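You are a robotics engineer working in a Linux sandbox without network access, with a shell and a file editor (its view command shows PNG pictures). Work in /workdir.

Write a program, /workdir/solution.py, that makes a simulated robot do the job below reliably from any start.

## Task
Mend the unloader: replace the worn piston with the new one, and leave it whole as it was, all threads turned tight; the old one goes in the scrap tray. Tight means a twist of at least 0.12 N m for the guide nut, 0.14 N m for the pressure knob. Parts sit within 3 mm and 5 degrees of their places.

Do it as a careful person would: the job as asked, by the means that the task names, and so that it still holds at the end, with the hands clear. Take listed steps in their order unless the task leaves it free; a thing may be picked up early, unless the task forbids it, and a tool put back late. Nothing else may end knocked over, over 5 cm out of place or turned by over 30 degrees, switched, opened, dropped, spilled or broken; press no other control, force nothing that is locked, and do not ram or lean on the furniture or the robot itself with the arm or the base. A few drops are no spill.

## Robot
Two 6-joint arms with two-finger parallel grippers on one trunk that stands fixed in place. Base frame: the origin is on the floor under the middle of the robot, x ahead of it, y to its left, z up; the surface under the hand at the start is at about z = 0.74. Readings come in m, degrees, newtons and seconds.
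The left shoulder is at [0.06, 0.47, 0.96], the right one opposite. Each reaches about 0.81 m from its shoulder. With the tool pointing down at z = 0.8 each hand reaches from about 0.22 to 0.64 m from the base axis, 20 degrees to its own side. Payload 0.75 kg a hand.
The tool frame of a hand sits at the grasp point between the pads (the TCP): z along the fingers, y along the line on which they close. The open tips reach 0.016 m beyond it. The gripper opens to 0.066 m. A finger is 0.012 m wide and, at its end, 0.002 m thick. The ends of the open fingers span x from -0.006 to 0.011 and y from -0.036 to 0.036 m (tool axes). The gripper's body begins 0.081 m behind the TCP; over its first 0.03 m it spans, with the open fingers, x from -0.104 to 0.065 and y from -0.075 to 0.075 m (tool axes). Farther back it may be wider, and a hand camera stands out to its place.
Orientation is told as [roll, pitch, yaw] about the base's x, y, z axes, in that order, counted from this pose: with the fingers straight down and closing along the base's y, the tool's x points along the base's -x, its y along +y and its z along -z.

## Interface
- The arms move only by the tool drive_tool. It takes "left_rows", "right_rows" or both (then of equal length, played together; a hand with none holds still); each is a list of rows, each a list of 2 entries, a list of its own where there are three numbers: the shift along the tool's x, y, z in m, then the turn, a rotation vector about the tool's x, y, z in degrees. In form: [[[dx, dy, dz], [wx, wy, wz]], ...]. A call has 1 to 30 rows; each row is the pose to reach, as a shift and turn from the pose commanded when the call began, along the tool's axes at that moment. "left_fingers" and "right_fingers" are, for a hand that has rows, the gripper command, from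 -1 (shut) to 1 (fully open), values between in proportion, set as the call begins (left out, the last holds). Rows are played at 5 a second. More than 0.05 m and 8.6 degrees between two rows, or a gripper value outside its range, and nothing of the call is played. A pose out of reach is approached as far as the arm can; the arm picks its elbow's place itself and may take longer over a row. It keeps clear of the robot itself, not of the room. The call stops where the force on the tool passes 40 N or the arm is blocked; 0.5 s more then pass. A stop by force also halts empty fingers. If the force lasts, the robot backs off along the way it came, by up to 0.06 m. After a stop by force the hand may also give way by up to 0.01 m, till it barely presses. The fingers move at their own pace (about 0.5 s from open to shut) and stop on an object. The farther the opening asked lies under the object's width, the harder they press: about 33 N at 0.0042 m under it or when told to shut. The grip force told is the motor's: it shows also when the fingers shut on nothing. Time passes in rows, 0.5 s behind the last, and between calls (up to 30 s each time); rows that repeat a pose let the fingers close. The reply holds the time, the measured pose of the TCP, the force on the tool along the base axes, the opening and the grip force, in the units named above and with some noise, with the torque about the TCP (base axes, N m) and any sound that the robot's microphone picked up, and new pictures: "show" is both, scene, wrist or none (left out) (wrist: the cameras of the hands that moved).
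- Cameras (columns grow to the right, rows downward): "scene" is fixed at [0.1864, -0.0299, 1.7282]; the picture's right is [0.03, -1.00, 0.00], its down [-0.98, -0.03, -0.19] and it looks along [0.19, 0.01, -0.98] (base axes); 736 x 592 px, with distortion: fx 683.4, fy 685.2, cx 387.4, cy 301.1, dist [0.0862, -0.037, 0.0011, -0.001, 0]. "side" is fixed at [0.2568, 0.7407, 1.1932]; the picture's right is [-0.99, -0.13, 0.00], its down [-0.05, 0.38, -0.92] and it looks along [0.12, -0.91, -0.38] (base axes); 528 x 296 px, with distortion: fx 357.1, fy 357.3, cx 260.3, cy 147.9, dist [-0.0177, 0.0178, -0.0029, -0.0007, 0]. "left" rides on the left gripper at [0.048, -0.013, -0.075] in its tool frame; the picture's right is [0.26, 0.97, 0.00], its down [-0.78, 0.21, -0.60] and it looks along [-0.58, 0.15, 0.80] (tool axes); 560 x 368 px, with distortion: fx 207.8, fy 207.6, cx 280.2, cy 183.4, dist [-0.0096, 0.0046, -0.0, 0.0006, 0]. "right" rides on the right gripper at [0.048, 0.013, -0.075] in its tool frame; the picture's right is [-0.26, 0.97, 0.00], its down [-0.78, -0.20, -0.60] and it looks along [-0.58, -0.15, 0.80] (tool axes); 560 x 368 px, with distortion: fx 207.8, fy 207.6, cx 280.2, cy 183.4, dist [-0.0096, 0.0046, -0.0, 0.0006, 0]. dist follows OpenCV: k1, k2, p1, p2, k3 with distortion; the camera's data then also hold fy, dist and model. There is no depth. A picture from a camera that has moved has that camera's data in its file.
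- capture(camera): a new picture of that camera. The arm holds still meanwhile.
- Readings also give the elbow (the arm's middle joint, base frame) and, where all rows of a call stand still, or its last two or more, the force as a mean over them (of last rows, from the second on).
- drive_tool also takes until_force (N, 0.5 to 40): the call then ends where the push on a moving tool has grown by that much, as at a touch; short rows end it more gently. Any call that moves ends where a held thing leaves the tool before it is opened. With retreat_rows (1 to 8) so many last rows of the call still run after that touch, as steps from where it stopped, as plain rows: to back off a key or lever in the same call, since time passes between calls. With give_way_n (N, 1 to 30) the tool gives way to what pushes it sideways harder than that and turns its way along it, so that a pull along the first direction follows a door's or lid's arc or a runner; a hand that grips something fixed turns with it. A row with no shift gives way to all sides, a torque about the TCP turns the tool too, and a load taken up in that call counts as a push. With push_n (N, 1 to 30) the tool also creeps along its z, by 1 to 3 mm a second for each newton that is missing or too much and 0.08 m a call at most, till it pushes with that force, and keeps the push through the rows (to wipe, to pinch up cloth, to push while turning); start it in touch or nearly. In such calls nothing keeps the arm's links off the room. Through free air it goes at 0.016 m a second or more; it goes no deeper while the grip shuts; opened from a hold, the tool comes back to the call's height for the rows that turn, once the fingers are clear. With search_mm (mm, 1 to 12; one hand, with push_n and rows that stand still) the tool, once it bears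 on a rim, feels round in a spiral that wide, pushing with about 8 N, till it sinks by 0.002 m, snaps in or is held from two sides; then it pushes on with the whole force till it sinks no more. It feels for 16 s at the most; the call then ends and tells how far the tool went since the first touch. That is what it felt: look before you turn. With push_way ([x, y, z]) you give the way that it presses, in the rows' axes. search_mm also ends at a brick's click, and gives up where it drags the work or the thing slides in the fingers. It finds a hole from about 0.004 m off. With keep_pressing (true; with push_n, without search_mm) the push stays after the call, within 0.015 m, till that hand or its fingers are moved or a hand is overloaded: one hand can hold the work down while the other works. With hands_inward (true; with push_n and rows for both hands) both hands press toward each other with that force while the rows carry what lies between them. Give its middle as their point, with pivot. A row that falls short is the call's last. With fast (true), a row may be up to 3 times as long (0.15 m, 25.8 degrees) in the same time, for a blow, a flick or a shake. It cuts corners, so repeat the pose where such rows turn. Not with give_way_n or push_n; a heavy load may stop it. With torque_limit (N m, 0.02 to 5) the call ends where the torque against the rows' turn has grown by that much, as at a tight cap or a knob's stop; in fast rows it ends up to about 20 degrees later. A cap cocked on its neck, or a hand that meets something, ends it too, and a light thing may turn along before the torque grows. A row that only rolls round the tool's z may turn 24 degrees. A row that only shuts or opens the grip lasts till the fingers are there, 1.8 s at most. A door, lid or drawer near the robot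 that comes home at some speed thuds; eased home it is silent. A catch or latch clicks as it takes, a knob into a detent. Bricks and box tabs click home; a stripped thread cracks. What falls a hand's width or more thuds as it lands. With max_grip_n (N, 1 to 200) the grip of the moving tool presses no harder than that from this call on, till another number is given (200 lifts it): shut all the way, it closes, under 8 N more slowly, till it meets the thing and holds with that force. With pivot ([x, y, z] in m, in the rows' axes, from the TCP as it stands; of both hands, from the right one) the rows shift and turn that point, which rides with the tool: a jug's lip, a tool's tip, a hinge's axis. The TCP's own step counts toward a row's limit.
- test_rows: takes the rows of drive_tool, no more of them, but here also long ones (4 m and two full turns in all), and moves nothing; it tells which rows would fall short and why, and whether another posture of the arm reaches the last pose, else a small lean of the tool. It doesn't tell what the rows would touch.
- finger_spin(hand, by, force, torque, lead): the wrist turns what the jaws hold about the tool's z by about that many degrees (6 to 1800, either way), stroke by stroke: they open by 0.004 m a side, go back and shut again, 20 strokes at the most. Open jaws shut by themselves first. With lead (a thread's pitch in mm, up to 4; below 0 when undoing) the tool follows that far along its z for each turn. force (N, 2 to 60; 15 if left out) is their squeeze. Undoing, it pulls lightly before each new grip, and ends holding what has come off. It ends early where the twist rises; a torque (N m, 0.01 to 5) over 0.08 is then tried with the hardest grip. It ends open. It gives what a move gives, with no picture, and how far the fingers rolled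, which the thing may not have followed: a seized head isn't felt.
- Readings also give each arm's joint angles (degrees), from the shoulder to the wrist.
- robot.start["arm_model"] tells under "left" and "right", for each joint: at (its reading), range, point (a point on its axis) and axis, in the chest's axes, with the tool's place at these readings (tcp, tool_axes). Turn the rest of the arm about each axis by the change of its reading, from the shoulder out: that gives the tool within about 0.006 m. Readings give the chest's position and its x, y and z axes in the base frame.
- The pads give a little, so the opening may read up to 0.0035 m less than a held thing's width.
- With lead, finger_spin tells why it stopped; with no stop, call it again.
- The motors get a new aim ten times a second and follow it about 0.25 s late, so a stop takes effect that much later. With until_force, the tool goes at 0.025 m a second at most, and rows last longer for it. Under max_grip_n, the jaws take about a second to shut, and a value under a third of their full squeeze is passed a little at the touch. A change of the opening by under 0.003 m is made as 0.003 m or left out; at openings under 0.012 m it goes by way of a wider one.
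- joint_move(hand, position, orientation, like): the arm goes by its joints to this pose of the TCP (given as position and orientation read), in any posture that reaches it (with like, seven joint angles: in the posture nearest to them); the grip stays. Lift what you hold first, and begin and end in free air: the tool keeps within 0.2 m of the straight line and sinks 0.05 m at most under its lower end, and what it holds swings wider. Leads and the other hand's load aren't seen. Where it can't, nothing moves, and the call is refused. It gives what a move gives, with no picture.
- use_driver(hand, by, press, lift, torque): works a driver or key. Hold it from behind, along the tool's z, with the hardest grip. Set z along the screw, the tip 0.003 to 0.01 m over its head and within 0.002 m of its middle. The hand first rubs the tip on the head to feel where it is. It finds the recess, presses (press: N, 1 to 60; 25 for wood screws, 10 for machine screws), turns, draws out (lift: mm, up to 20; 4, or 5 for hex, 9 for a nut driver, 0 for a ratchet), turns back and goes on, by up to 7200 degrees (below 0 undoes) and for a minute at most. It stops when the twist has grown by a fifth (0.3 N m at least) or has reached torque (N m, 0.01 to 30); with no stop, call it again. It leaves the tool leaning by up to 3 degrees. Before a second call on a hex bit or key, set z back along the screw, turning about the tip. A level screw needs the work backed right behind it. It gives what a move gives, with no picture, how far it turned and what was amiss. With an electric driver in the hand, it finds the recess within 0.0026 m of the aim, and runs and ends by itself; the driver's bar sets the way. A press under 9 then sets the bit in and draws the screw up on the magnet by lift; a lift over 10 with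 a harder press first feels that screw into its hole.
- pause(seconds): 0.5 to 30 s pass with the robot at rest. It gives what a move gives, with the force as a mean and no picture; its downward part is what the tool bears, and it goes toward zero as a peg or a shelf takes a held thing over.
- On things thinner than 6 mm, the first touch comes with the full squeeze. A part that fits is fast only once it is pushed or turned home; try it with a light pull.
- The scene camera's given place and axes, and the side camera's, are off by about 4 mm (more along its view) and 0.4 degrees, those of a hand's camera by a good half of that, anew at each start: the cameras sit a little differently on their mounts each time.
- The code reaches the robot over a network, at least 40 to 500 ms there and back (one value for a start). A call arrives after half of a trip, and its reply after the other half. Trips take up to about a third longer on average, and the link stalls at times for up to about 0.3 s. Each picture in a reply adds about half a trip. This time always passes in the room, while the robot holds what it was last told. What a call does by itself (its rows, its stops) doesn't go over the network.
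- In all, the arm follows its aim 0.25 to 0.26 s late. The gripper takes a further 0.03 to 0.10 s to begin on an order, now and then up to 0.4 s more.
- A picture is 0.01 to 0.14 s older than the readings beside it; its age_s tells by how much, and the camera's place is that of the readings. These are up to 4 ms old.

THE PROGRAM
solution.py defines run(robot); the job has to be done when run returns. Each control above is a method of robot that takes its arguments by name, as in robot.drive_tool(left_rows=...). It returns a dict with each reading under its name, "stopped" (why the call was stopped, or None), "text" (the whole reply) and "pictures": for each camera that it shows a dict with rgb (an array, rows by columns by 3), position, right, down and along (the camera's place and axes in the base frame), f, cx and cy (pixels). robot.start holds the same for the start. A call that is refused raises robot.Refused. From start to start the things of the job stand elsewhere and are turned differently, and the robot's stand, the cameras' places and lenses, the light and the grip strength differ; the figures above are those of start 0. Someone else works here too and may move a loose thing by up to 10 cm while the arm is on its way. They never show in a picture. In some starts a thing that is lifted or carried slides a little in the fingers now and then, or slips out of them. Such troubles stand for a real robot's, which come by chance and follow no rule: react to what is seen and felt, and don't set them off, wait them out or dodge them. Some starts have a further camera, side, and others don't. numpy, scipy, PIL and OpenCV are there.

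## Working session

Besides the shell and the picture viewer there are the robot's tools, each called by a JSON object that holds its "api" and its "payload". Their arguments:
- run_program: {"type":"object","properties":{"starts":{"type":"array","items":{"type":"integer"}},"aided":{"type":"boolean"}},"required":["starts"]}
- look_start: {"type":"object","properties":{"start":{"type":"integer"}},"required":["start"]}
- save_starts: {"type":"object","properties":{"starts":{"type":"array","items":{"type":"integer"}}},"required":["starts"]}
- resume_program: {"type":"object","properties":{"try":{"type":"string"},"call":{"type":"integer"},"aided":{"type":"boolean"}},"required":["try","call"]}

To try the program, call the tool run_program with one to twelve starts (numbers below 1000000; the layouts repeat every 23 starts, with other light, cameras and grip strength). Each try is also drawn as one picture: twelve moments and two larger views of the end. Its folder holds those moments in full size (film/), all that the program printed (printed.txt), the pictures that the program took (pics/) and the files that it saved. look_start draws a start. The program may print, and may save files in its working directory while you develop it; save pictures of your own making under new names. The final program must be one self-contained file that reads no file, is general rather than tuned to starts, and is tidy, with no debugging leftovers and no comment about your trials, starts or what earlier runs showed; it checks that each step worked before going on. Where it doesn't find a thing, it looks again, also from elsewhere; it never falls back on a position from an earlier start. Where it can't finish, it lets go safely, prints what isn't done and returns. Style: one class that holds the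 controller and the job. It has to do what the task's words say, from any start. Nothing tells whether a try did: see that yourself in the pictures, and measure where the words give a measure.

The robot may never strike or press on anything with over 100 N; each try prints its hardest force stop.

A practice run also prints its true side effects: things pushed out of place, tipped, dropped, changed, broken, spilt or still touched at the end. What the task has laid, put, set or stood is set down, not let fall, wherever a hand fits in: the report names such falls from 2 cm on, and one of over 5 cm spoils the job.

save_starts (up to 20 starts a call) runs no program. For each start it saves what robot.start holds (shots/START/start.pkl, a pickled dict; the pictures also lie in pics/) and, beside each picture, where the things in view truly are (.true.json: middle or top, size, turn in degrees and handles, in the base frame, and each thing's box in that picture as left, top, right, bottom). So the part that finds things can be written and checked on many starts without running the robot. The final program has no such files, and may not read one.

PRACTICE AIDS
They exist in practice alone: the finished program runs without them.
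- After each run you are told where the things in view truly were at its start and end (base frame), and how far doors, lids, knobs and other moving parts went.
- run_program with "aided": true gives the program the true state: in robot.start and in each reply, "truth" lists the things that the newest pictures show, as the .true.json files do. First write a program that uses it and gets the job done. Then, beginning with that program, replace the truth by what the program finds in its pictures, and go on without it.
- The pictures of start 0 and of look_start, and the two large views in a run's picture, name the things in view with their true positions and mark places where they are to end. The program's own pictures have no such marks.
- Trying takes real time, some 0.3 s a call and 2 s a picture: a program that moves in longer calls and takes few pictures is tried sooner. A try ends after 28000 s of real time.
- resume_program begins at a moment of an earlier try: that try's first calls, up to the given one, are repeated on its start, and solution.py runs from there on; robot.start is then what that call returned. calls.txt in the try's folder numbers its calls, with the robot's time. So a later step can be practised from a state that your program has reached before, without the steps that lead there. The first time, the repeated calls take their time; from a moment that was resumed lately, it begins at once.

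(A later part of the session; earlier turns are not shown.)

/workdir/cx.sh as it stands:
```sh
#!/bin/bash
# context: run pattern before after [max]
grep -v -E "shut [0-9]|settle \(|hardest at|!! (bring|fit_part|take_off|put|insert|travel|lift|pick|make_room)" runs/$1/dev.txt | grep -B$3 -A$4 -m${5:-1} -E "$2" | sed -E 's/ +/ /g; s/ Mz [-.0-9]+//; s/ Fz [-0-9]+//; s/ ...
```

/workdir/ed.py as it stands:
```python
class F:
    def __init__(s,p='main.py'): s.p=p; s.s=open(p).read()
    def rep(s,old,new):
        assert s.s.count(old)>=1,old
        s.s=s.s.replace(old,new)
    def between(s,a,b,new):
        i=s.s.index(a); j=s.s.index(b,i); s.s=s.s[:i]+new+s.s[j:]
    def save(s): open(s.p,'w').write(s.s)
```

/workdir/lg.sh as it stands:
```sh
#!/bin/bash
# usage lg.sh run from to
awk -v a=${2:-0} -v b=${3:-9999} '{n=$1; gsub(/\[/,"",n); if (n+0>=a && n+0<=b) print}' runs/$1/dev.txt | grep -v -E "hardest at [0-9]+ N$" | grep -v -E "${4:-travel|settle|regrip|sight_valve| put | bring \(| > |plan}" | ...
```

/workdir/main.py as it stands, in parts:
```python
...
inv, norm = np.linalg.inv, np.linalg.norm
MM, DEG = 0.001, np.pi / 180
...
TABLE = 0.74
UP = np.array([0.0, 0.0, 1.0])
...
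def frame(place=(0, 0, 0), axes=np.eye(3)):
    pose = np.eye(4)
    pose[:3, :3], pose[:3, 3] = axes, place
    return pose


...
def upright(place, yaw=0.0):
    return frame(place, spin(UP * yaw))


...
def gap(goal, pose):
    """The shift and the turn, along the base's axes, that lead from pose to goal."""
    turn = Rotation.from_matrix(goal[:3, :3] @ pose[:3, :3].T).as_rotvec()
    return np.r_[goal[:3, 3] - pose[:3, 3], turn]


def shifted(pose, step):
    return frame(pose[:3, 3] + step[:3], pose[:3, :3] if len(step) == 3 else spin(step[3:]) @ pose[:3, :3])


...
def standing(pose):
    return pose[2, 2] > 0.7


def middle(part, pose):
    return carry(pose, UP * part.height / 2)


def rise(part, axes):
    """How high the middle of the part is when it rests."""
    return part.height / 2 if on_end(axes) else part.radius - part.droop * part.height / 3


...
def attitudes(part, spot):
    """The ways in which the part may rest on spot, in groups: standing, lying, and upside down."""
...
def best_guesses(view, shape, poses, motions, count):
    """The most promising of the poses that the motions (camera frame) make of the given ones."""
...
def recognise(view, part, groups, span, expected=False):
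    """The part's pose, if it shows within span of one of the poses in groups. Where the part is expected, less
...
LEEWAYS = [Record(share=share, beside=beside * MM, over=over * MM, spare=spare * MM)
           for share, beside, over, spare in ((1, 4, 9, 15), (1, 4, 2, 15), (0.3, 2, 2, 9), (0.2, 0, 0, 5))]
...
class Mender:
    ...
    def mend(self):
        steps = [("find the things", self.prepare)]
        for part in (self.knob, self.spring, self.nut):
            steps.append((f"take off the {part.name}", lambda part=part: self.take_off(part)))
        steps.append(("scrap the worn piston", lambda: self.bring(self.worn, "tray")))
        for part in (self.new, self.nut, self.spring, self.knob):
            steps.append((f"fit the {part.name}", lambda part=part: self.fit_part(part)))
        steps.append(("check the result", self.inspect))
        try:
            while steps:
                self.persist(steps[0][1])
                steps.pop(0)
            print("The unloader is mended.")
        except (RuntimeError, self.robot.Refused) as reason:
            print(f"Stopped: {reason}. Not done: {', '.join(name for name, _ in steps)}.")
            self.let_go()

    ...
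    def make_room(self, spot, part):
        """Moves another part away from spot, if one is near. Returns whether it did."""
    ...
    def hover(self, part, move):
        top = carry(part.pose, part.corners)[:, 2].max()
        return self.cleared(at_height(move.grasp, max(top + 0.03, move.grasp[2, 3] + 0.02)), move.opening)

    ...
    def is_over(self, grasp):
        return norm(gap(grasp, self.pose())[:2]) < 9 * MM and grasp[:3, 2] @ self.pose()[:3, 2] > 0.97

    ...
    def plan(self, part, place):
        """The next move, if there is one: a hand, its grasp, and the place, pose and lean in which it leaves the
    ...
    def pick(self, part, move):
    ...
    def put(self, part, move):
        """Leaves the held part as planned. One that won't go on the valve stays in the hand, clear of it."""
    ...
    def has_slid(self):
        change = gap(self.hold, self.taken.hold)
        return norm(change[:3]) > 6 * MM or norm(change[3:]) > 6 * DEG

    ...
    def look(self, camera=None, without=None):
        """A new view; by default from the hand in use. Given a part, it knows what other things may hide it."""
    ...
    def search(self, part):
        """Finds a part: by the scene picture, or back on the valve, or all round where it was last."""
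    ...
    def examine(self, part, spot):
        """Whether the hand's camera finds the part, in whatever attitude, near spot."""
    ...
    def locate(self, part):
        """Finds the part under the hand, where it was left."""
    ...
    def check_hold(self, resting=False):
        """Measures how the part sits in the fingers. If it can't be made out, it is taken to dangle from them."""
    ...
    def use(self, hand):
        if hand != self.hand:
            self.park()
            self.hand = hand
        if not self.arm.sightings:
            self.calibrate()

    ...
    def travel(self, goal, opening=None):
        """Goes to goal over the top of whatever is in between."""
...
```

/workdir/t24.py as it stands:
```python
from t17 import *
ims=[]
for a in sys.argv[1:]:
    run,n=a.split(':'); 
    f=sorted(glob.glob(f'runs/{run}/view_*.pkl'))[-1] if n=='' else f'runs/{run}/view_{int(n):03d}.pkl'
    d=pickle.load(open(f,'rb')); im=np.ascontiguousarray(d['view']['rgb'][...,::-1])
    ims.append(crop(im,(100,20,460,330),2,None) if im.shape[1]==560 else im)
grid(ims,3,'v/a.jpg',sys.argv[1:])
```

```bash
cd /workdir && X="travel|settle|regrip|sight_valve| put | bring \(| > |lift|shut|>>|!! (bring|take_off|fit_part)"; ./lg.sh 050_start172 60 220 "$X" 165 | head -42
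```

```text
[61 133s] check_hold (1) = fit n83 0.69 x[ 0.4 -0.4 -1.3 -0.1 -0. 0. ] est [ -1.7 -2.2 113.6] yaw 47 tilt 0.2 true [-1. -1.] yaw 118.0 tilt 0 z [115. 181.]
[61 133s] pick (5) tcp [ -0.7 -0.6 137.7] yaw 47 open 39.0/33N Fz -2
[65 141s] check_hold (1) = fit n83 0.68 x[-0.2 0.4 0.9 -0.3 0.2 0. ] est [ 36.6 -139.5 48.9] yaw 32 tilt 0.5 true [ 39. -138.] yaw 104.0 tilt 0 z [ 49. 115.]
[67 147s] sink (1) = 0.0010 tcp [ 37.1 -138.5 24.3] yaw 32 open 39.0/33N Fz 1
[68 148s] take_off (53) tcp [ 38.3 -137.7 24.2] yaw 32 open 55.0/0N Fz -0
[68 148s] plan (0) = right lean 0>0 yaw 47 table [324. -96. 740.] tcp [ 38.3 -137.7 24.2] yaw 32 open 55.0/0N Fz -0
[74 160s] check_hold (1) = fit n38 0.93 x[-1. 0.1 -1.7 -0. 0. -0. ] est [ -0.6 -0.6 105.3] yaw 47 tilt 0.3 true [0. 0.] yaw -89.0 tilt 0 z [107. 139.]
[74 160s] pick (6) tcp [ 0.3 0.1 129.1] yaw 47 open 20.0/13N Fz 0
[76 165s] ## DROP spring foot [-88.2 -19.3 78.9]
[80 172s] survey tray [-56.5 188.4] true [-58. 188.] ya pres[ 40. -137.] yaw 104.0 tilt 0 z [ 0. 66.]; spri[-197. 58.] yaw -130.0 tilt 90 z [-3. 24.]; new [-151. 33.
[82 178s] examine (2) = True est [-210.4 72.3 9.2] yaw -40 tilt 90.7 true [-197. 58.] yaw -130.0 tilt 90 z [-3. 24.]
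[82 178s] search (2) est [-210.4 72.3 9.2] yaw -40 tilt 90.7 true [-197. 58.] yaw -130.0 tilt 90 z [-3. 24.]
[82 178s] plan (0) = right lean 0>0 yaw -39 table [ 324.8 -137.3 750.2] tcp [-173.4 20.2 97.7] yaw 68 open 65.9/0N Fz -1
[85 186s] locate (1) est [-212.1 71.5 13.7] yaw -40 tilt 88.7 true [-197. 58.] yaw -130.0 tilt 90 z [-3. 24.]
[85 186s] plan (0) = right lean 10>10 yaw 139 table [322.7 -80.8 750.2] tcp [-196.1 60.8 49.8] yaw -39 open 35.0/0N Fz 1
[91 202s] check_hold (1) = fit n37 0.70 x[-5.1 -0.4 0.3 0. -0. 0. ] est [-211.1 72.1 8.6] yaw 139 tilt 88.7 true [-197. 59.] yaw -131.0 tilt 90 z [-3. 23.]
[93 205s] check_hold (1) = fit n47 0.87 x[-0.3 -0.5 0.2 0. -0. -0. ] est [-209.7 73.3 38.8] yaw 139 tilt 88.7 true [-196. 60.] yaw -131.0 tilt 90 z [28. 54.]
[93 205s] pick (8) tcp [-195.6 60. 54.2] yaw 139 open 20.2/12N Fz -0
[97 212s] check_hold (1) = fit n45 0.87 x[-0.4 -0.1 -0.5 0. -0. -0. ] est [-114.7 -10.9 56. ] yaw 95 tilt 90.4 true [-113. -29.] yaw -174.0 tilt 94 z [44. 72.]
[100 219s] sink (2) = -0.0013 tcp [-114.4 -32.7 24.3] yaw 95 open 19.8/16N Fz 5
[101 220s] plan (0) = right lean 0>0 yaw -85 table [ 324.8 -137.3 750.2] tcp [-114.1 -32.3 24.3] yaw 95 open 34.9/0N Fz 2
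[106 233s] locate (1) est [-116.5 -12.4 13.7] yaw -86 tilt 89.5 true [-113. -31.] yaw -175.0 tilt 90 z [-3. 23.]
[106 233s] plan (0) = right lean 48>-42 yaw 94 table [324. -96. 740.] tcp [-113.3 -30.6 50.8] yaw -85 open 34.9/0N Fz 1
[111 249s] locate (1) est [-116. -15.6 9.1] yaw -84 tilt 86.8 true [-113. -31.] yaw -175.0 tilt 90 z [-3. 23.]
[111 249s] plan (0) = right lean 0>0 yaw -86 table [ 324.8 -137.3 750.2] tcp [-115.4 -37. 55.1] yaw 94 open 34.9/0N Fz -1
[116 265s] locate (1) est [-116.5 -12.4 14.2] yaw -87 tilt 91.9 true [-113. -31.] yaw -175.0 tilt 90 z [-3. 23.]
[116 265s] plan (0) = right lean 48>-42 yaw 94 table [ 324. -122. 740.] tcp [-115.3 -34.3 53.2] yaw -86 open 34.9/0N Fz 0
[121 281s] locate (1) est [-115.8 -15.6 9.1] yaw -84 tilt 86.7 true [-113. -31.] yaw -175.0 tilt 90 z [-3. 23.]
[121 281s] plan (0) = right lean 0>0 yaw -86 table [ 324.8 -137.3 750.2] tcp [-115.3 -36.1 53.7] yaw 94 open 34.9/0N Fz -1
[126 297s] locate (1) est [-117. -11.9 15.1] yaw -86 tilt 90.0 true [-113. -31.] yaw -175.0 tilt 90 z [-3. 23.]
[126 297s] plan (0) = right lean 48>-42 yaw 94 table [324. -96. 740.] tcp [-114. -33.1 51.5] yaw -86 open 34.9/0N Fz 1
[131 313s] locate (1) est [-115.9 -15.4 9.1] yaw -84 tilt 86.6 true [-113. -31.] yaw -175.0 tilt 90 z [-3. 23.]
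[131 313s] plan (0) = right lean 0>0 yaw -86 table [ 324.8 -137.3 750.2] tcp [-116.7 -36.7 54. ] yaw 94 open 34.9/0N Fz -0
[136 329s] locate (1) est [-116.3 -13.1 12.8] yaw -86 tilt 90.5 true [-113. -31.] yaw -175.0 tilt 90 z [-3. 23.]
[136 329s] plan (0) = right lean 48>-42 yaw 94 table [324. -96. 740.] tcp [-114.9 -32.7 51.4] yaw -86 open 34.9/0N Fz -1
[141 345s] locate (1) est [-115.8 -15.3 9.3] yaw -84 tilt 87.0 true [-113. -31.] yaw -175.0 tilt 90 z [-3. 23.]
[141 345s] plan (0) = right lean 0>0 yaw -86 table [ 324.8 -137.3 750.2] tcp [-114.9 -38.3 52.9] yaw 94 open 34.9/0N Fz -0
[146 361s] locate (1) est [-116.3 -13. 12.5] yaw -86 tilt 90.0 true [-113. -31.] yaw -175.0 tilt 90 z [-3. 23.]
[146 361s] plan (0) = right lean 48>-42 yaw 94 table [324. -96. 740.] tcp [-113.5 -31.5 53. ] yaw -86 open 34.9/0N Fz 0
[151 377s] locate (1) est [-116.1 -15.2 9.3] yaw -84 tilt 86.6 true [-113. -31.] yaw -175.0 tilt 90 z [-3. 23.]
[151 377s] plan (0) = right lean 0>0 yaw -86 table [ 324.8 -137.3 750.2] tcp [-114.8 -37.4 52.5] yaw 94 open 34.9/0N Fz -0
[156 393s] locate (1) est [-116.4 -12.8 13.1] yaw -86 tilt 91.2 true [-113. -31.] yaw -175.0 tilt 90 z [-3. 23.]
```

```bash
cd /workdir && X="travel|settle|regrip|sight_valve| put | bring \(| > |lift|shut|>>|!! (bring|take_off|fit_part)"; ./lg.sh 050_start167 50 220 "$X" 165 | head -24
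```

```text
[50 110s] unscrew (35) tcp [ 0.9 -0.3 83.1] yaw 51 open 56.1/0N Fz 1
[50 110s] plan (0) = right lean 10>10 yaw 50 table [ 480. -158. 740.] tcp [ 0.9 -0.3 83.1] yaw 51 open 56.1/0N Fz 1
[56 119s] check_hold (1) = fit n94 0.75 x[-1.6 -0.2 -0.3 -0. -0.1 0. ] est [ -1.7 -1.8 120.4] yaw 50 tilt 0.1 true [-1. 0.] yaw 111.0 tilt 1 z [121. 188.]
[56 119s] pick (6) tcp [ -2.3 -2.1 142.1] yaw 50 open 39.9/30N Fz -1
[57 124s] ## DROP pressure knob foot [ 26.8 -111.5 82.2]
[61 130s] survey tray [-19.6 155.1] true [-19. 155.] ya pres[ 82. -201.] yaw 145.0 tilt 89 z [-9. 50.]; new [-125. 29.] yaw 152.0 tilt 0 z [ 0. 64.]
[63 136s] examine (2) = True est [ 68.5 -227.4 17.1] yaw 57 tilt 90.4 true [ 82. -201.] yaw 145.0 tilt 89 z [-9. 50.]
[63 136s] search (2) est [ 68.5 -227.4 17.1] yaw 57 tilt 90.4 true [ 82. -201.] yaw 145.0 tilt 89 z [-9. 50.]
[63 136s] plan (0) = right lean 15>0 yaw -122 table [285.6 -59.2 760.6] tcp [ 58.1 -197.3 96.6] yaw 30 open 66.0/0N Fz 1
[66 145s] locate (1) est [ 99. -174.4 22. ] yaw -126 tilt 91.3 true [ 82. -201.] yaw 145.0 tilt 89 z [-9. 50.]
[66 145s] plan (0) = right lean 48>-42 yaw 55 table [ 456. -156. 740.] tcp [ 88.6 -192.5 72.9] yaw -123 open 56.1/0N Fz -1
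[71 161s] locate (1) est [ 100.3 -177.2 20.4] yaw -124 tilt 88.4 true [ 82. -201.] yaw 145.0 tilt 89 z [-9. 50.]
[71 161s] plan (0) = right lean 15>0 yaw -125 table [285.6 -59.2 760.6] tcp [ 73.2 -211. 73.6] yaw 55 open 56.1/0N Fz 1
[76 178s] locate (1) est [ 98.9 -174.8 21.5] yaw -126 tilt 91.3 true [ 82. -201.] yaw 145.0 tilt 89 z [-9. 50.]
[76 178s] plan (0) = right lean 48>-42 yaw 55 table [ 456. -156. 740.] tcp [ 93.2 -183.8 77.3] yaw -125 open 56.1/0N Fz 1
[81 194s] locate (1) est [ 100. -177.3 20.2] yaw -124 tilt 88.2 true [ 82. -201.] yaw 145.0 tilt 89 z [-9. 50.]
[81 194s] plan (0) = right lean 15>0 yaw -125 table [285.6 -59.2 760.6] tcp [ 72.9 -212.5 70.6] yaw 55 open 56.1/0N Fz 0
[86 210s] locate (1) est [ 99.3 -174.3 21.9] yaw -126 tilt 91.4 true [ 82. -201.] yaw 145.0 tilt 89 z [-9. 50.]
[86 210s] plan (0) = right lean 48>-42 yaw 55 table [ 456. -156. 740.] tcp [ 93.9 -182.7 77. ] yaw -125 open 56.1/0N Fz 1
[91 227s] locate (1) est [ 100. -177.2 20.2] yaw -124 tilt 88.2 true [ 82. -201.] yaw 145.0 tilt 89 z [-9. 50.]
[91 227s] plan (0) = right lean 15>0 yaw -125 table [285.6 -59.2 760.6] tcp [ 72.3 -211.7 71.1] yaw 55 open 56.1/0N Fz 0
[96 243s] locate (1) est [ 98.9 -174.3 22.1] yaw -126 tilt 91.3 true [ 82. -201.] yaw 145.0 tilt 89 z [-9. 50.]
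[96 243s] plan (0) = right lean 48>-42 yaw 55 table [ 456. -156. 740.] tcp [ 91.9 -184.7 75.1] yaw -125 open 56.1/0N Fz -0
[101 259s] locate (1) est [ 100.6 -176.9 20.1] yaw -124 tilt 88.2 true [ 82. -201.] yaw 145.0 tilt 89 z [-9. 50.]
```

```bash
cd /workdir && X="travel|settle|regrip|sight_valve| put | bring \(| > |lift|>>|!! (bring|take_off|fit_part)"; ./lg.sh 050_start163 170 300 "$X" 175 | head -50
```

```text
[170 319s] plan (0) = left lean 10>10 yaw -62 valve [442.1 31. 780. ] tcp [-99.1 -91.3 48. ] yaw 55 open 24.8/0N Fz -0
[174 332s] locate (1) est [-99.4 -93.2 -0. ] yaw 0 tilt 0.0 true [-99. -94.] yaw 88.0 tilt 0 z [ 0. 64.]
[174 332s] plan (0) = left lean 10>10 yaw -62 valve [442.1 31. 780. ] tcp [-97.1 -88.5 85.1] yaw -62 open 24.6/0N Fz 0
[178 338s] shut 8.8/32N z 47.4
[179 338s] check_hold (1) = fit n37 0.51 x[ 0.6 -0.4 -0. 0. -0. -0. ] est [-99.4 -93.9 -0. ] yaw -62 tilt 0.1 true [-98. -93.] yaw 88.0 tilt 1 z [ 0. 64.]
[181 341s] check_hold (1) = fit n50 0.69 x[ 0.9 0. -1.5 -0.2 -0.6 -0. ] est [-99.4 -93.5 23.5] yaw -62 tilt 0.3 true [-99. -92.] yaw 88.0 tilt 1 z [26. 90.]
[183 343s] check_hold (1) = fit n51 0.71 x[ 0.1 0. -0.2 -0.1 -0.1 -0. ] est [-98.2 -94. 27. ] yaw -62 tilt 0.6 true [-98. -92.] yaw 88.0 tilt 0 z [29. 93.]
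[183 343s] pick (9) tcp [-99. -92.1 76.1] yaw -62 open 8.8/33N Fz -2
[185 348s] ## DROP new piston foot [-66.5 -53.3 77. ]
[187 350s] !! insert LookupError('the new piston slipped out of the fingers') tcp [-62.2 -57.5 124.8] yaw -55 open 0.0/26N Fz 2
[189 356s] survey tray [-88.2 140.4] true [-88. 141.] ya pres[-124. -19.] yaw 110.0 tilt 0 z [ 0. 66.]; spri[ 47. 110.] yaw -61.0 tilt 0 z [ 0. 32.]; guid[-166. -95.] yaw 20.0
[191 361s] examine (2) = True est [-86.2 -28.8 10.6] yaw 122 tilt 93.5 true [-103. -4.] yaw 27.0 tilt 95 z [-7. 22.]
[191 361s] search (2) est [-86.2 -28.8 10.6] yaw 122 tilt 93.5 true [-103. -4.] yaw 27.0 tilt 95 z [-7. 22.]
[191 361s] plan (0) = left lean 33>30 yaw -55 table [467.6 259. 749.5] tcp [-108.1 14.8 95.3] yaw -58 open 65.9/0N Fz 0
[195 367s] locate (1) est [-85.5 -29.6 9. ] yaw 124 tilt 90.3 true [-103. -4.] yaw 27.0 tilt 95 z [-7. 22.]
[195 367s] plan (0) = left lean 31>10 yaw -56 table [467.6 259. 749.5] tcp [-121.7 19.2 86.6] yaw -55 open 18.9/0N Fz -0
[199 374s] !! locate LookupError('the new piston is not where it was') tcp [-114.8 18.1 84.5] yaw -55 open 18.9/0N Fz -0
[202 381s] survey tray [-88.1 140.4] true [-88. 141.] ya pres[-124. -19.] yaw 110.0 tilt 0 z [ 0. 66.]; spri[ 47. 110.] yaw -61.0 tilt 0 z [ 0. 32.]; guid[-166. -95.] yaw 20.0
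[204 387s] examine (2) = True est [-84.5 -31.1 7.5] yaw 120 tilt 96.6 true [-103. -4.] yaw 27.0 tilt 95 z [-7. 22.]
[204 387s] search (2) est [-84.5 -31.1 7.5] yaw 120 tilt 96.6 true [-103. -4.] yaw 27.0 tilt 95 z [-7. 22.]
[204 387s] plan (0) = left lean 25>20 yaw -58 table [465.7 261.1 749.5] tcp [-107.6 14.8 96.1] yaw -57 open 65.7/0N Fz -0
[208 393s] locate (1) est [-86. -30.3 6. ] yaw 126 tilt 86.3 true [-103. -4.] yaw 27.0 tilt 95 z [-7. 22.]
[208 393s] plan (0) = left lean 31>10 yaw -54 table [465.7 261.1 749.5] tcp [-114.2 18. 92.3] yaw -58 open 14.7/0N Fz 0
[211 397s] !! locate LookupError('the new piston is not where it was') tcp [-113.7 18.4 86.4] yaw -54 open 18.7/0N Fz 0
[214 404s] survey tray [-88.3 140.4] true [-88. 141.] ya pres[-124. -19.] yaw 110.0 tilt 0 z [ 0. 66.]; spri[ 47. 110.] yaw -61.0 tilt 0 z [ 0. 32.]; guid[-166. -95.] yaw 20.0
[216 410s] examine (2) = True est [-86.2 -28.9 10.5] yaw 122 tilt 93.8 true [-103. -4.] yaw 27.0 tilt 95 z [-7. 22.]
[216 410s] search (2) est [-86.2 -28.9 10.5] yaw 122 tilt 93.8 true [-103. -4.] yaw 27.0 tilt 95 z [-7. 22.]
[216 410s] plan (0) = left lean 33>30 yaw -55 table [484.9 294.3 749.5] tcp [-107.5 15.8 95. ] yaw -57 open 65.5/0N Fz -2
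[220 416s] locate (1) est [-84.7 -29.9 8.1] yaw 124 tilt 90.4 true [-103. -4.] yaw 27.0 tilt 95 z [-7. 22.]
[220 416s] plan (0) = left lean 31>10 yaw -56 table [484.9 294.3 749.5] tcp [-120.3 17.4 87.9] yaw -55 open 18.7/0N Fz 1
[224 424s] !! locate LookupError('the new piston is not where it was') tcp [-113.8 17.7 86.6] yaw -55 open 18.7/0N Fz 1
[227 431s] survey tray [-88.2 140.4] true [-88. 141.] ya pres[-124. -19.] yaw 110.0 tilt 0 z [ 0. 66.]; spri[ 47. 110.] yaw -61.0 tilt 0 z [ 0. 32.]; guid[-166. -95.] yaw 20.0
[229 436s] examine (2) = True est [-85.2 -30.2 8.8] yaw 120 tilt 96.4 true [-103. -4.] yaw 27.0 tilt 95 z [-7. 22.]
[229 436s] search (2) est [-85.2 -30.2 8.8] yaw 120 tilt 96.4 true [-103. -4.] yaw 27.0 tilt 95 z [-7. 22.]
[229 436s] plan (0) = left lean 32>10 yaw -60 table [465.7 261.1 749.5] tcp [-108.8 15.1 95.7] yaw -58 open 65.9/0N Fz -1
[233 443s] !! locate LookupError('the new piston is not where it was') tcp [-111.6 17.4 87.3] yaw -60 open 18.7/0N Fz -0
[236 450s] survey tray [-88.1 140.4] true [-88. 141.] ya pres[-124. -19.] yaw 110.0 tilt 0 z [ 0. 66.]; spri[ 47. 110.] yaw -61.0 tilt 0 z [ 0. 32.]; guid[-166. -95.] yaw 20.0
[238 456s] examine (2) = True est [-85.8 -29.4 10.2] yaw 121 tilt 94.6 true [-103. -4.] yaw 27.0 tilt 95 z [-7. 22.]
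[238 456s] search (2) est [-85.8 -29.4 10.2] yaw 121 tilt 94.6 true [-103. -4.] yaw 27.0 tilt 95 z [-7. 22.]
[238 456s] plan (0) = left lean 32>10 yaw -59 table [484.9 294.3 749.5] tcp [-105.6 14.1 97. ] yaw -58 open 65.5/0N Fz 2
[243 464s] !! locate LookupError('the new piston is not where it was') tcp [-113.1 17.4 71.4] yaw -59 open 18.7/0N Fz 1
[246 471s] survey tray [-88.2 140.4] true [-88. 141.] ya pres[-124. -19.] yaw 110.0 tilt 0 z [ 0. 66.]; spri[ 47. 110.] yaw -61.0 tilt 0 z [ 0. 32.]; guid[-166. -95.] yaw 20.0
[248 476s] examine (2) = True est [-84.8 -30.9 8. ] yaw 120 tilt 96.0 true [-103. -4.] yaw 27.0 tilt 95 z [-7. 22.]
[248 476s] search (2) est [-84.8 -30.9 8. ] yaw 120 tilt 96.0 true [-103. -4.] yaw 27.0 tilt 95 z [-7. 22.]
[248 476s] plan (0) = left lean 32>10 yaw -60 table [467.6 259. 749.5] tcp [-108.1 16.2 94.6] yaw -58 open 65.5/0N Fz -0
[252 483s] !! locate LookupError('the new piston is not where it was') tcp [-111.6 16.6 84.9] yaw -59 open 18.7/0N Fz -1
[255 489s] survey tray [-88.2 140.4] true [-88. 141.] ya pres[-124. -19.] yaw 110.0 tilt 0 z [ 0. 66.]; spri[ 47. 110.] yaw -61.0 tilt 0 z [ 0. 32.]; guid[-166. -95.] yaw 20.0
[257 494s] examine (2) = True est [-85.6 -29.2 9.9] yaw 121 tilt 94.5 true [-103. -4.] yaw 27.0 tilt 95 z [-7. 22.]
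[257 494s] search (2) est [-85.6 -29.2 9.9] yaw 121 tilt 94.5 true [-103. -4.] yaw 27.0 tilt 95 z [-7. 22.]
[257 494s] plan (0) = left lean 32>10 yaw -59 table [465.7 261.1 749.5] tcp [-110.1 13.8 94.2] yaw -58 open 65.5/0N Fz 1
```

```bash
cd /workdir && X="travel|settle|regrip|sight_valve| put | bring \(| > |lift|>>|overview|!! (bring|take_off|fit_part)"; ./cx.sh 050_start183 "DROP guide" 0 200 1 170 | grep -v -E "$X" | head -32; echo; ./cx.sh 050_start162 "DROP guide" 0 400 1 170 | grep -v -E "$X" | grep -v "= False" | head -24
```

```text
[151 294s] ## DROP guide nut foot [-10.5 -7.1 113.6]
[156 302s] survey tray [ 12.7 212.3] true [ 15. 214.] ya pres[ 41. -140.] yaw 98.0 tilt 0 z [ 0. 66.]; spri[-112. -1.] yaw 159.0 tilt 0 z [ 0. 32.]; guid[-283. 8.] yaw 45
[161 314s] examine (5) = False est [-10.6 -7.2 113.9] yaw 31 tilt 0.3 true None
[167 324s] examine (6) = False est [-10.6 -7.2 113.9] yaw 31 tilt 0.3 true None
[172 334s] examine (5) = False est [-10.6 -7.2 113.9] yaw 31 tilt 0.3 true None
[172 334s] search (16) est [ 0. 0. 65.] yaw 31 tilt 0.0 true None
[172 334s] plan (0) = right lean 0>0 yaw 31 table [332. 18. 740.] tcp [ 6.4 43.7 101.6] tilt [3.4 3.9] yaw 99 j6 -52 el 47 open 66.1/0N
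[200 399s] survey tray [ 12.8 212.3] true [ 15. 214.] ya pres[ 41. -140.] yaw 98.0 tilt 0 z [ 0. 66.]; spri[-112. -1.] yaw 159.0 tilt 0 z [ 0. 32.]; new [-43. -96.] yaw -
[204 407s] examine (4) = False est [ 0. 0. 65.] yaw 31 tilt 0.0 true None
[208 415s] examine (4) = False est [ 0. 0. 65.] yaw 31 tilt 0.0 true None
[213 424s] examine (5) = False est [ 0. 0. 65.] yaw 31 tilt 0.0 true None
[219 434s] examine (6) = False est [ 0. 0. 65.] yaw 31 tilt 0.0 true None
[224 444s] examine (5) = False est [ 0. 0. 65.] yaw 31 tilt 0.0 true None
[224 444s] plan (0) = right lean 0>0 yaw 32 table [326. 22. 740.] tcp [ 5.1 43.5 101.5] tilt [3.1 3.7] yaw 99 j6 -52 el 47 open 65.9/0N
[224 444s] plan (0) = right lean 0>0 yaw 32 table [326. 22. 740.] tcp [ 5.1 43.5 101.5] tilt [3.1 3.7] yaw 99 j6 -52 el 47 open 65.9/0N
[227 450s] locate (1) est [ 42.5 -140.1 -0. ] yaw -0 tilt 0.0 true [ 41. -140.] yaw 98.0 tilt 0 z [ 0. 66.]
[227 450s] plan (0) = right lean 0>0 yaw 32 table [326. 22. 740.] tcp [ 42.9 -138.6 100.6] tilt [0.3 0.9] yaw 32 j6 -3 el 80 open 54.7/0N
[232 458s] check_hold (1) = fit n96 0.76 x[ 0. -0.6 -0.1 -0. -0. -0. ] est [ 42.4 -140. -0.1] yaw 32 tilt 0.1 true [ 41. -141.] yaw 98.0 tilt 0 z [ 0. 66.]
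[234 460s] check_hold (1) = fit n92 0.74 x[-0.1 -0.1 0.2 -0.1 0.1 -0. ] est [ 41.8 -141.2 26.2] yaw 32 tilt 0.5 true [ 41. -142.] yaw 99.0 tilt 0 z [26. 93.]
[234 460s] pick (7) tcp [ 41.7 -140.5 48.8] tilt [-0.3 -0.4] yaw 32 j6 -2 el 81 open 39.4/33N
[238 469s] check_hold (1) = fit n108 0.88 x[ 0.1 -0.1 -0.4 -0.2 0.2 -0. ] est [-118.5 85.4 45.2] yaw 61 tilt 0.7 true [-117. 87.] yaw 128.0 tilt 1 z [ 46. 112.]
[241 475s] sink (2) = -0.0008 tcp [-119.1 89.8 22.2] tilt [0.3 0.8] yaw 62 j6 -2 el 58 open 39.4/33N
[242 476s] make_room (18) = True tcp [-118.4 89.4 22. ] tilt [0.4 0.8] yaw 62 j6 -2 el 58 open 54.4/0N
[242 476s] !! search LookupError('the guide nut may have been hidden') tcp [-118.4 89.4 22. ] tilt [0.4 0.8] yaw 62 j6 -2 el 58 open 54.4/0N
[255 511s] survey tray [ 12.6 212.4] true [ 15. 214.] ya pres[-117. 90.] yaw 129.0 tilt 0 z [ 0. 66.]; spri[-112. -1.] yaw 159.0 tilt 0 z [ 0. 32.]; new [-43. -96.] yaw -
[259 520s] examine (4) = False est [ 0. 0. 65.] yaw 31 tilt 0.0 true None
[263 528s] examine (4) = False est [ 0. 0. 65.] yaw 31 tilt 0.0 true None
[269 539s] examine (6) = False est [ 0. 0. 65.] yaw 31 tilt 0.0 true None
[274 548s] examine (5) = False est [ 0. 0. 65.] yaw 31 tilt 0.0 true None
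[274 548s] search (19) est [ 0. 0. 65.] yaw 31 tilt 0.0 true None
[274 548s] plan (0) = right lean 0>0 yaw 31 table [ 330. -152. 740.] tcp [ 27.7 13.4 151.8] tilt [-0.2 -0.2] yaw 95 j6 -52 el 32 open 66.1/0N
[292 591s] survey tray [ 12.8 212.3] true [ 15. 214.] ya pres[-117. 90.] yaw 129.0 tilt 0 z [ 0. 66.]; spri[-112. -1.] yaw 159.0 tilt 0 z [ 0. 32.]; new [-43. -96.] yaw -

[120 282s] ## DROP guide nut foot [-107.4 -65.8 77.2]
[124 290s] survey tray [-25.6 196.8] true [-26. 196.] ya pres[-124. 0.] yaw 99.0 tilt 0 z [ 0. 66.]; spri[-121. 88.] yaw 155.0 tilt 180 z [ 0. 32.]; guid[-653. -93.] yaw 
[137 323s] !! search LookupError('the guide nut may have been hidden') tcp [ 35.1 395.7 99.4] tilt [-0. -0.] yaw 57 j6 -48 el 102 open 65.9/0N
[159 383s] survey tray [-25.6 196.9] true [-26. 196.] ya pres[-124. 0.] yaw 99.0 tilt 0 z [ 0. 66.]; spri[-121. 88.] yaw 155.0 tilt 180 z [ 0. 32.]; new [-39. -94.] yaw 1
[194 478s] plan (0) = left lean 0>0 yaw -52 table [502. 244. 740.] tcp [ 38.4 393.6 100.2] tilt [ 0. -0.1] yaw 57 j6 -48 el 101 open 65.9/0N
[194 478s] plan (0) = left lean 0>0 yaw -52 table [502. 244. 740.] tcp [ 38.4 393.6 100.2] tilt [ 0. -0.1] yaw 57 j6 -48 el 101 open 65.9/0N
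[197 488s] locate (1) est [-38.9 -94. -0. ] yaw 0 tilt 0.0 true [-39. -94.] yaw 138.0 tilt 0 z [ 0. 64.]
[197 488s] plan (0) = left lean 0>0 yaw -52 table [502. 244. 740.] tcp [-39.5 -91.3 92.7] tilt [-0.1 -0. ] yaw -51 j6 1 el 58 open 24.6/0N
[201 494s] check_hold (1) = fit n29 0.50 x[-1.1 -0.3 -0. -0. -0. -0. ] est [-39.6 -93.2 -0. ] yaw -51 tilt 0.0 true [-39. -94.] yaw 138.0 tilt 0 z [ 0. 64.]
[203 498s] check_hold (1) = fit n41 0.67 x[ 0.5 0.1 -1.3 -0. -0.3 -0. ] est [-38.8 -93. 28.6] yaw -51 tilt 0.2 true [-39. -94.] yaw 138.0 tilt 0 z [30. 94.]
[203 498s] pick (6) tcp [-38.1 -93.7 74.3] tilt [ 0.1 -0. ] yaw -51 j6 1 el 58 open 8.9/33N
[207 507s] check_hold (1) = fit n43 0.72 x[ 0.2 0.1 -0.2 0. -0.1 -0. ] est [ 56.1 115.8 43.9] yaw -27 tilt 0.1 true [ 57. 115.] yaw 162.0 tilt 0 z [ 45. 110.]
[209 513s] sink (1) = -0.0017 tcp [ 57.5 114.9 44.2] tilt [-0.4 0.1] yaw -27 j6 1 el 81 open 8.9/32N
[210 514s] make_room (16) = True tcp [ 57.9 114.7 44.5] tilt [-0.3 0.1] yaw -27 j6 1 el 81 open 24.8/0N
[210 514s] !! search LookupError('the guide nut may have been hidden') tcp [ 57.9 114.7 44.5] tilt [-0.3 0.1] yaw -27 j6 1 el 81 open 24.8/0N
[223 551s] survey tray [-25.6 196.8] true [-26. 196.] ya pres[-124. 0.] yaw 99.0 tilt 0 z [ 0. 66.]; spri[-121. 88.] yaw 155.0 tilt 180 z [ 0. 32.]; new [ 57. 114.] yaw 1
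[314 777s] examine (4) = True est [-264.2 -111.2 14.1] yaw -2 tilt 94.0 true None
[314 777s] search (91) est [-264.2 -111.2 14.1] yaw -2 tilt 94.0 true None
[314 777s] plan (0) = left lean 42>48 yaw -0 table [264. 2. 740.] tcp [-184.6 -65.6 98.9] tilt [-0.1 0.1] yaw -19 j6 -44 el 92 open 65.6/0N
[318 784s] !! locate LookupError('the guide nut is not where it was') tcp [-244.8 -109.8 70.9] tilt [-37.3 0.5] yaw -0 j6 -47 el 71 open 36.5/0N
[331 822s] survey tray [-25.6 196.8] true [-26. 196.] ya pres[-124. 0.] yaw 99.0 tilt 0 z [ 0. 66.]; spri[-121. 88.] yaw 155.0 tilt 180 z [ 0. 32.]; new [ 57. 114.] yaw 1
[411 1020s] !! search RuntimeError('the guide nut is not to be found') tcp [-160.8 -171.7 100.1] tilt [-0.3 0.2] yaw -17 j6 -48 el 53 open 65.6/0N
[413 1029s] end real 1527
```

```bash
cd /workdir && for d in runs/022* runs/035* runs/036* runs/040* runs/041* runs/047* runs/048*; do if ! grep -q "## DROP" $d/dev.txt; then echo "$(basename $d): $(grep -h -E 'Trouble|Stopped|anew|mended' $d/printed.txt | sed -E 's/Trouble: the //; s/The unloader is //' | cut -c1-45| tr '\n' ' ' | cut -c1-200)"; fi; done; grep survey runs/050_start183/dev.txt | sed -n 3p | cut -c150-330; python t24.py 050_start163:195 050_start163:199 050_start163:233
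```

```text
022_start10: 
022_start13: 
022_start14: 
022_start16: 
022_start17: 
022_start18: 
022_start19: 
022_start2: 
022_start20: 
022_start3: 
022_start5: 
022_start8: 
035_start104: mended. 
035_start105: spring slipped out of the fingers. mended. 
035_start107: mended. 
035_start109: spring slipped out of the fingers. mended. 
035_start111: mended. 
035_start112: guide nut is still on its thread. mended. 
036_start115: mended. 
036_start116: guide nut slipped out of the fingers. mended. 
036_start117: guide nut is still on its thread. mended. 
036_start118: pressure knob is not where it was. mended. 
036_start119: mended. 
036_start120: mended. 
036_start121: mended. 
036_start122: mended. 
036_start125: mended. 
036_start126: mended. 
036_start129: guide nut is not where it was. mended. 
036_start131: spring is not where it was. mended. 
040_start138: mended. 
040_start141: fingers came off the guide nut. mended. 
040_start143: spring slipped out of the fingers. mended. 
040_start145: mended. 
040_start146: mended. 
040_start147: fingers did not shut on the spring. The new piston has to be taken anew. Stopped: the fingers get no proper grip on th 
040_start148: mended. 
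040_start152: new piston is not to be found. Stopped: the new piston is not to be found. N 
040_start154: mended. 
040_start156: mended. 
040_start159: fingers did not shut on the spring. fingers did not shut on the spring. spring may have been hidden. fingers did not shut on the spring. Stopped: row 5 steps farther than a row can;  
040_start160: mended. 
041_start159: 
047_start147: 
047_start148: 
047_start152: new piston may have been hidden. new piston is not to be found. 
047_start159: 
048_start141: 
048_start146: 
048_start148: 
048_start152: mended. 
]; guid[-283.    8.] yaw 45.0 tilt 0 z [-694. -677.]; new [-43. -96.] yaw -76.0 tilt 0 z [ 0. 64.]grep: runs/041_start159/dev.txt: No such file or directory
```

View /workdir/v/a.jpg

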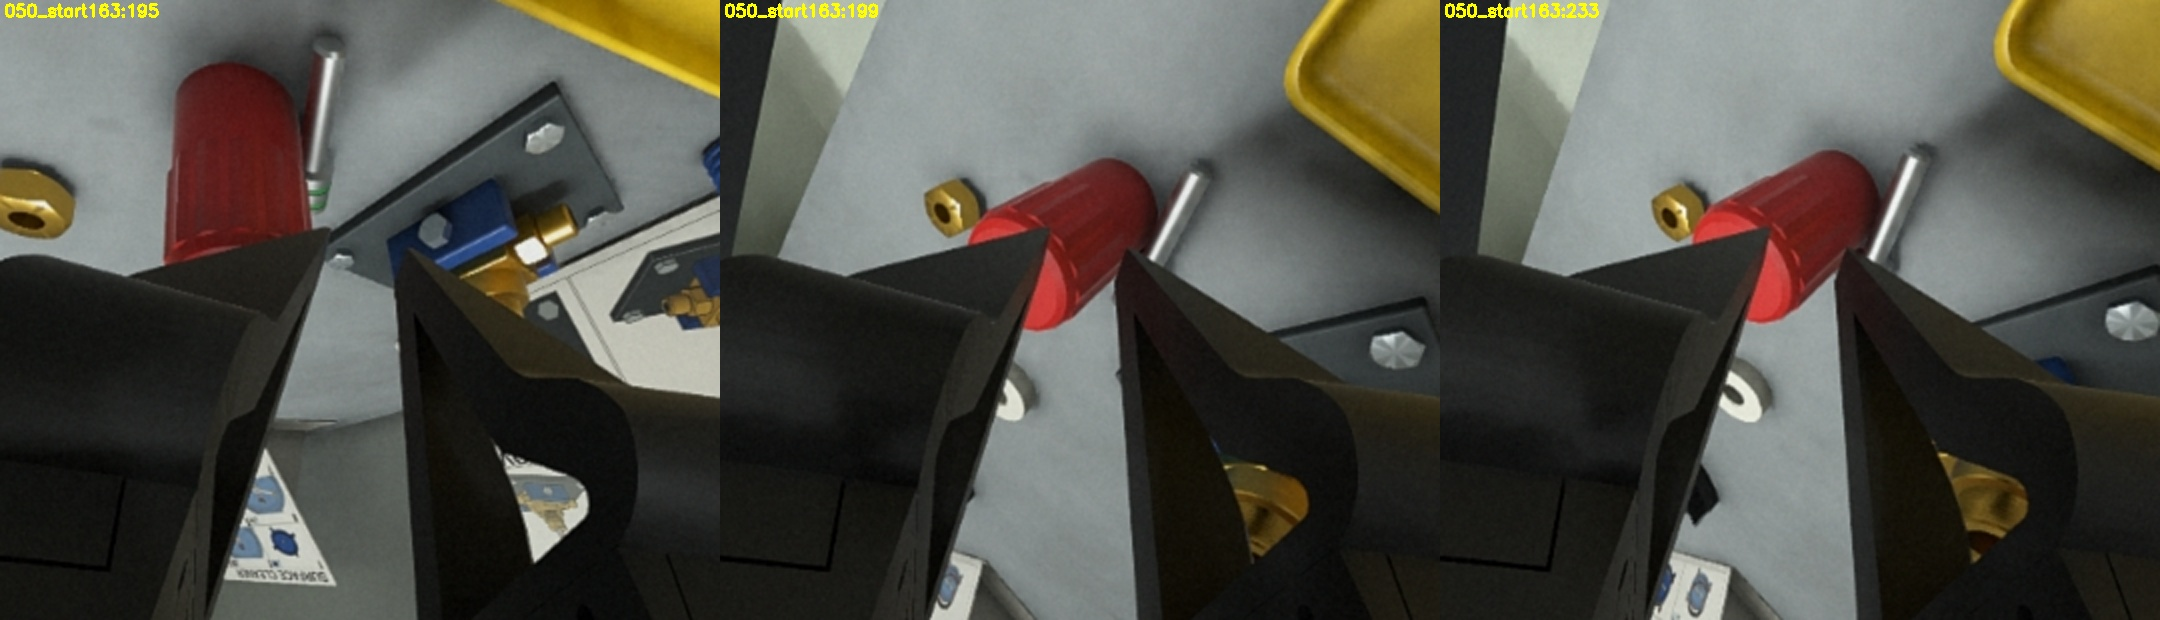

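```bash
cd /workdir && python - <<'EOF'
from ed import F
f=F()
f.rep('''        for guess in best_guesses(view, shape, [max(fits, key=merit).pose] if fits else poses, slides, 3):
''','''        if fits:
            poses = [shifted(poses[0], gap(max(fits, key=merit).pose, poses[0]) * [1, 1, 0, 0, 0, 1])]
        for guess in best_guesses(view, shape, poses, slides, 3):
''')
f.between('        seen = False\n        for _ in range(24):','    def make_room(','''        sights = 0
        for _ in range(24):
            if part.place == "lost":
                self.search(part)
            if part.place == "tray":
                return
            target = "table" if self.held and place == "valve" else place
            move = self.plan(part, target, EASY)
            if move is None and not self.held and self.make_room(middle(part, part.pose), part):
                continue
            move = move or self.plan(part, target, TIGHTER)
            if move is None and part.place == "table" and not part.missed:
                part.place, part.missed = "lost", 1
                raise LookupError(f"the {part.name} seems to be out of reach")
            if move is None:
                break
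            self.use(move.hand)
            if part.place == "table" and sights < (1 if self.is_over(move.grasp) else 2):
                self.travel(self.hover(part, move), move.opening)
                self.locate(part)
                sights += 1
                continue
            if not self.held:
                self.pick(part, move)
                if self.has_slid():
                    continue
            self.put(part, move)
            sights = 0
            if part.place == place and standing(part.pose):
                return
        raise RuntimeError(f"there is no way to bring the {part.name} to the {place}")

''')
f.rep('''and self.plan(other, "table"):''','''and self.plan(other, "table", EASY):''')
f.rep('''    def plan(self, part, place):''','''    def plan(self, part, place, leeways):''')
f.rep('''one.beside)) for one in LEEWAYS]''','''one.beside)) for one in leeways]''')
f.rep('''           for share, beside, over, spare in ((1, 4, 9, 15), (1, 4, 2, 15), (0.3, 2, 2, 9), (0.2, 0, 0, 5))]
''','''           for share, beside, over, spare in ((1, 4, 9, 15), (1, 4, 2, 15), (0.3, 2, 2, 9), (0.2, 0, 0, 5))]
''')
f.rep('self.plan(part, target, EASY)','self.plan(part, target, LEEWAYS[:2])')
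f.rep('self.plan(part, target, TIGHTER)','self.plan(part, target, LEEWAYS[2:])')
f.rep('self.plan(other, "table", EASY)','self.plan(other, "table", LEEWAYS[:2])')
f.rep('''            left = (Record(**{**vars(part), "pose": upright(spot, error * DEG) @ frame(-spot) @ pose})
''','''            left = (Record(**{**vars(part), "pose": upright(spot - UP * 2 * MM, error * DEG) @ frame(-spot) @ pose})
''')
f.between('    def locate(','    def check_hold(','''    def locate(self, part):
        """Finds the part under the hand, where it was left, or else from a little higher."""
        spot = middle(part, part.pose) - UP * rise(part, part.pose)
        pose = recognise(self.look(without=part), part, attitudes(part, spot), 0.015, expected=True)
        if pose is not None:
            part.pose = pose
        elif not self.examine(part, np.r_[spot[:2], TABLE]):
            part.place = "lost"
            raise LookupError(f"the {part.name} is not where it was")

''')
f.save()
EOF
awk 'length>120' main.py; python -c "import main"; sed -n '/def make_room/,/def shun/p' main.py
```

```text
    def make_room(self, spot, part):
        """Moves another part away from spot, if one is near. Returns whether it did."""
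        self.shun(spot, 0.13)
        others = [other for other in self.parts if other.place == "table" and other is not part]
        for other in sorted(others, key=lambda other: norm(other.pose[:3, 3] - spot)):
            if norm(other.pose[:3, 3] - spot) < 0.11 and self.plan(other, "table", LEEWAYS[:2]):
                self.bring(other, "table")
                return True
        return False

    def shun(self, spot, radius):
```

```bash
cd /workdir && python - <<'EOF'
from ed import F
f=F()
f.rep('if norm(other.pose[:3, 3] - spot) < 0.11 and','if norm(other.pose[:3, 3] - spot) < 0.09 and')
f.save()
EOF
```

```text
(no output)
```

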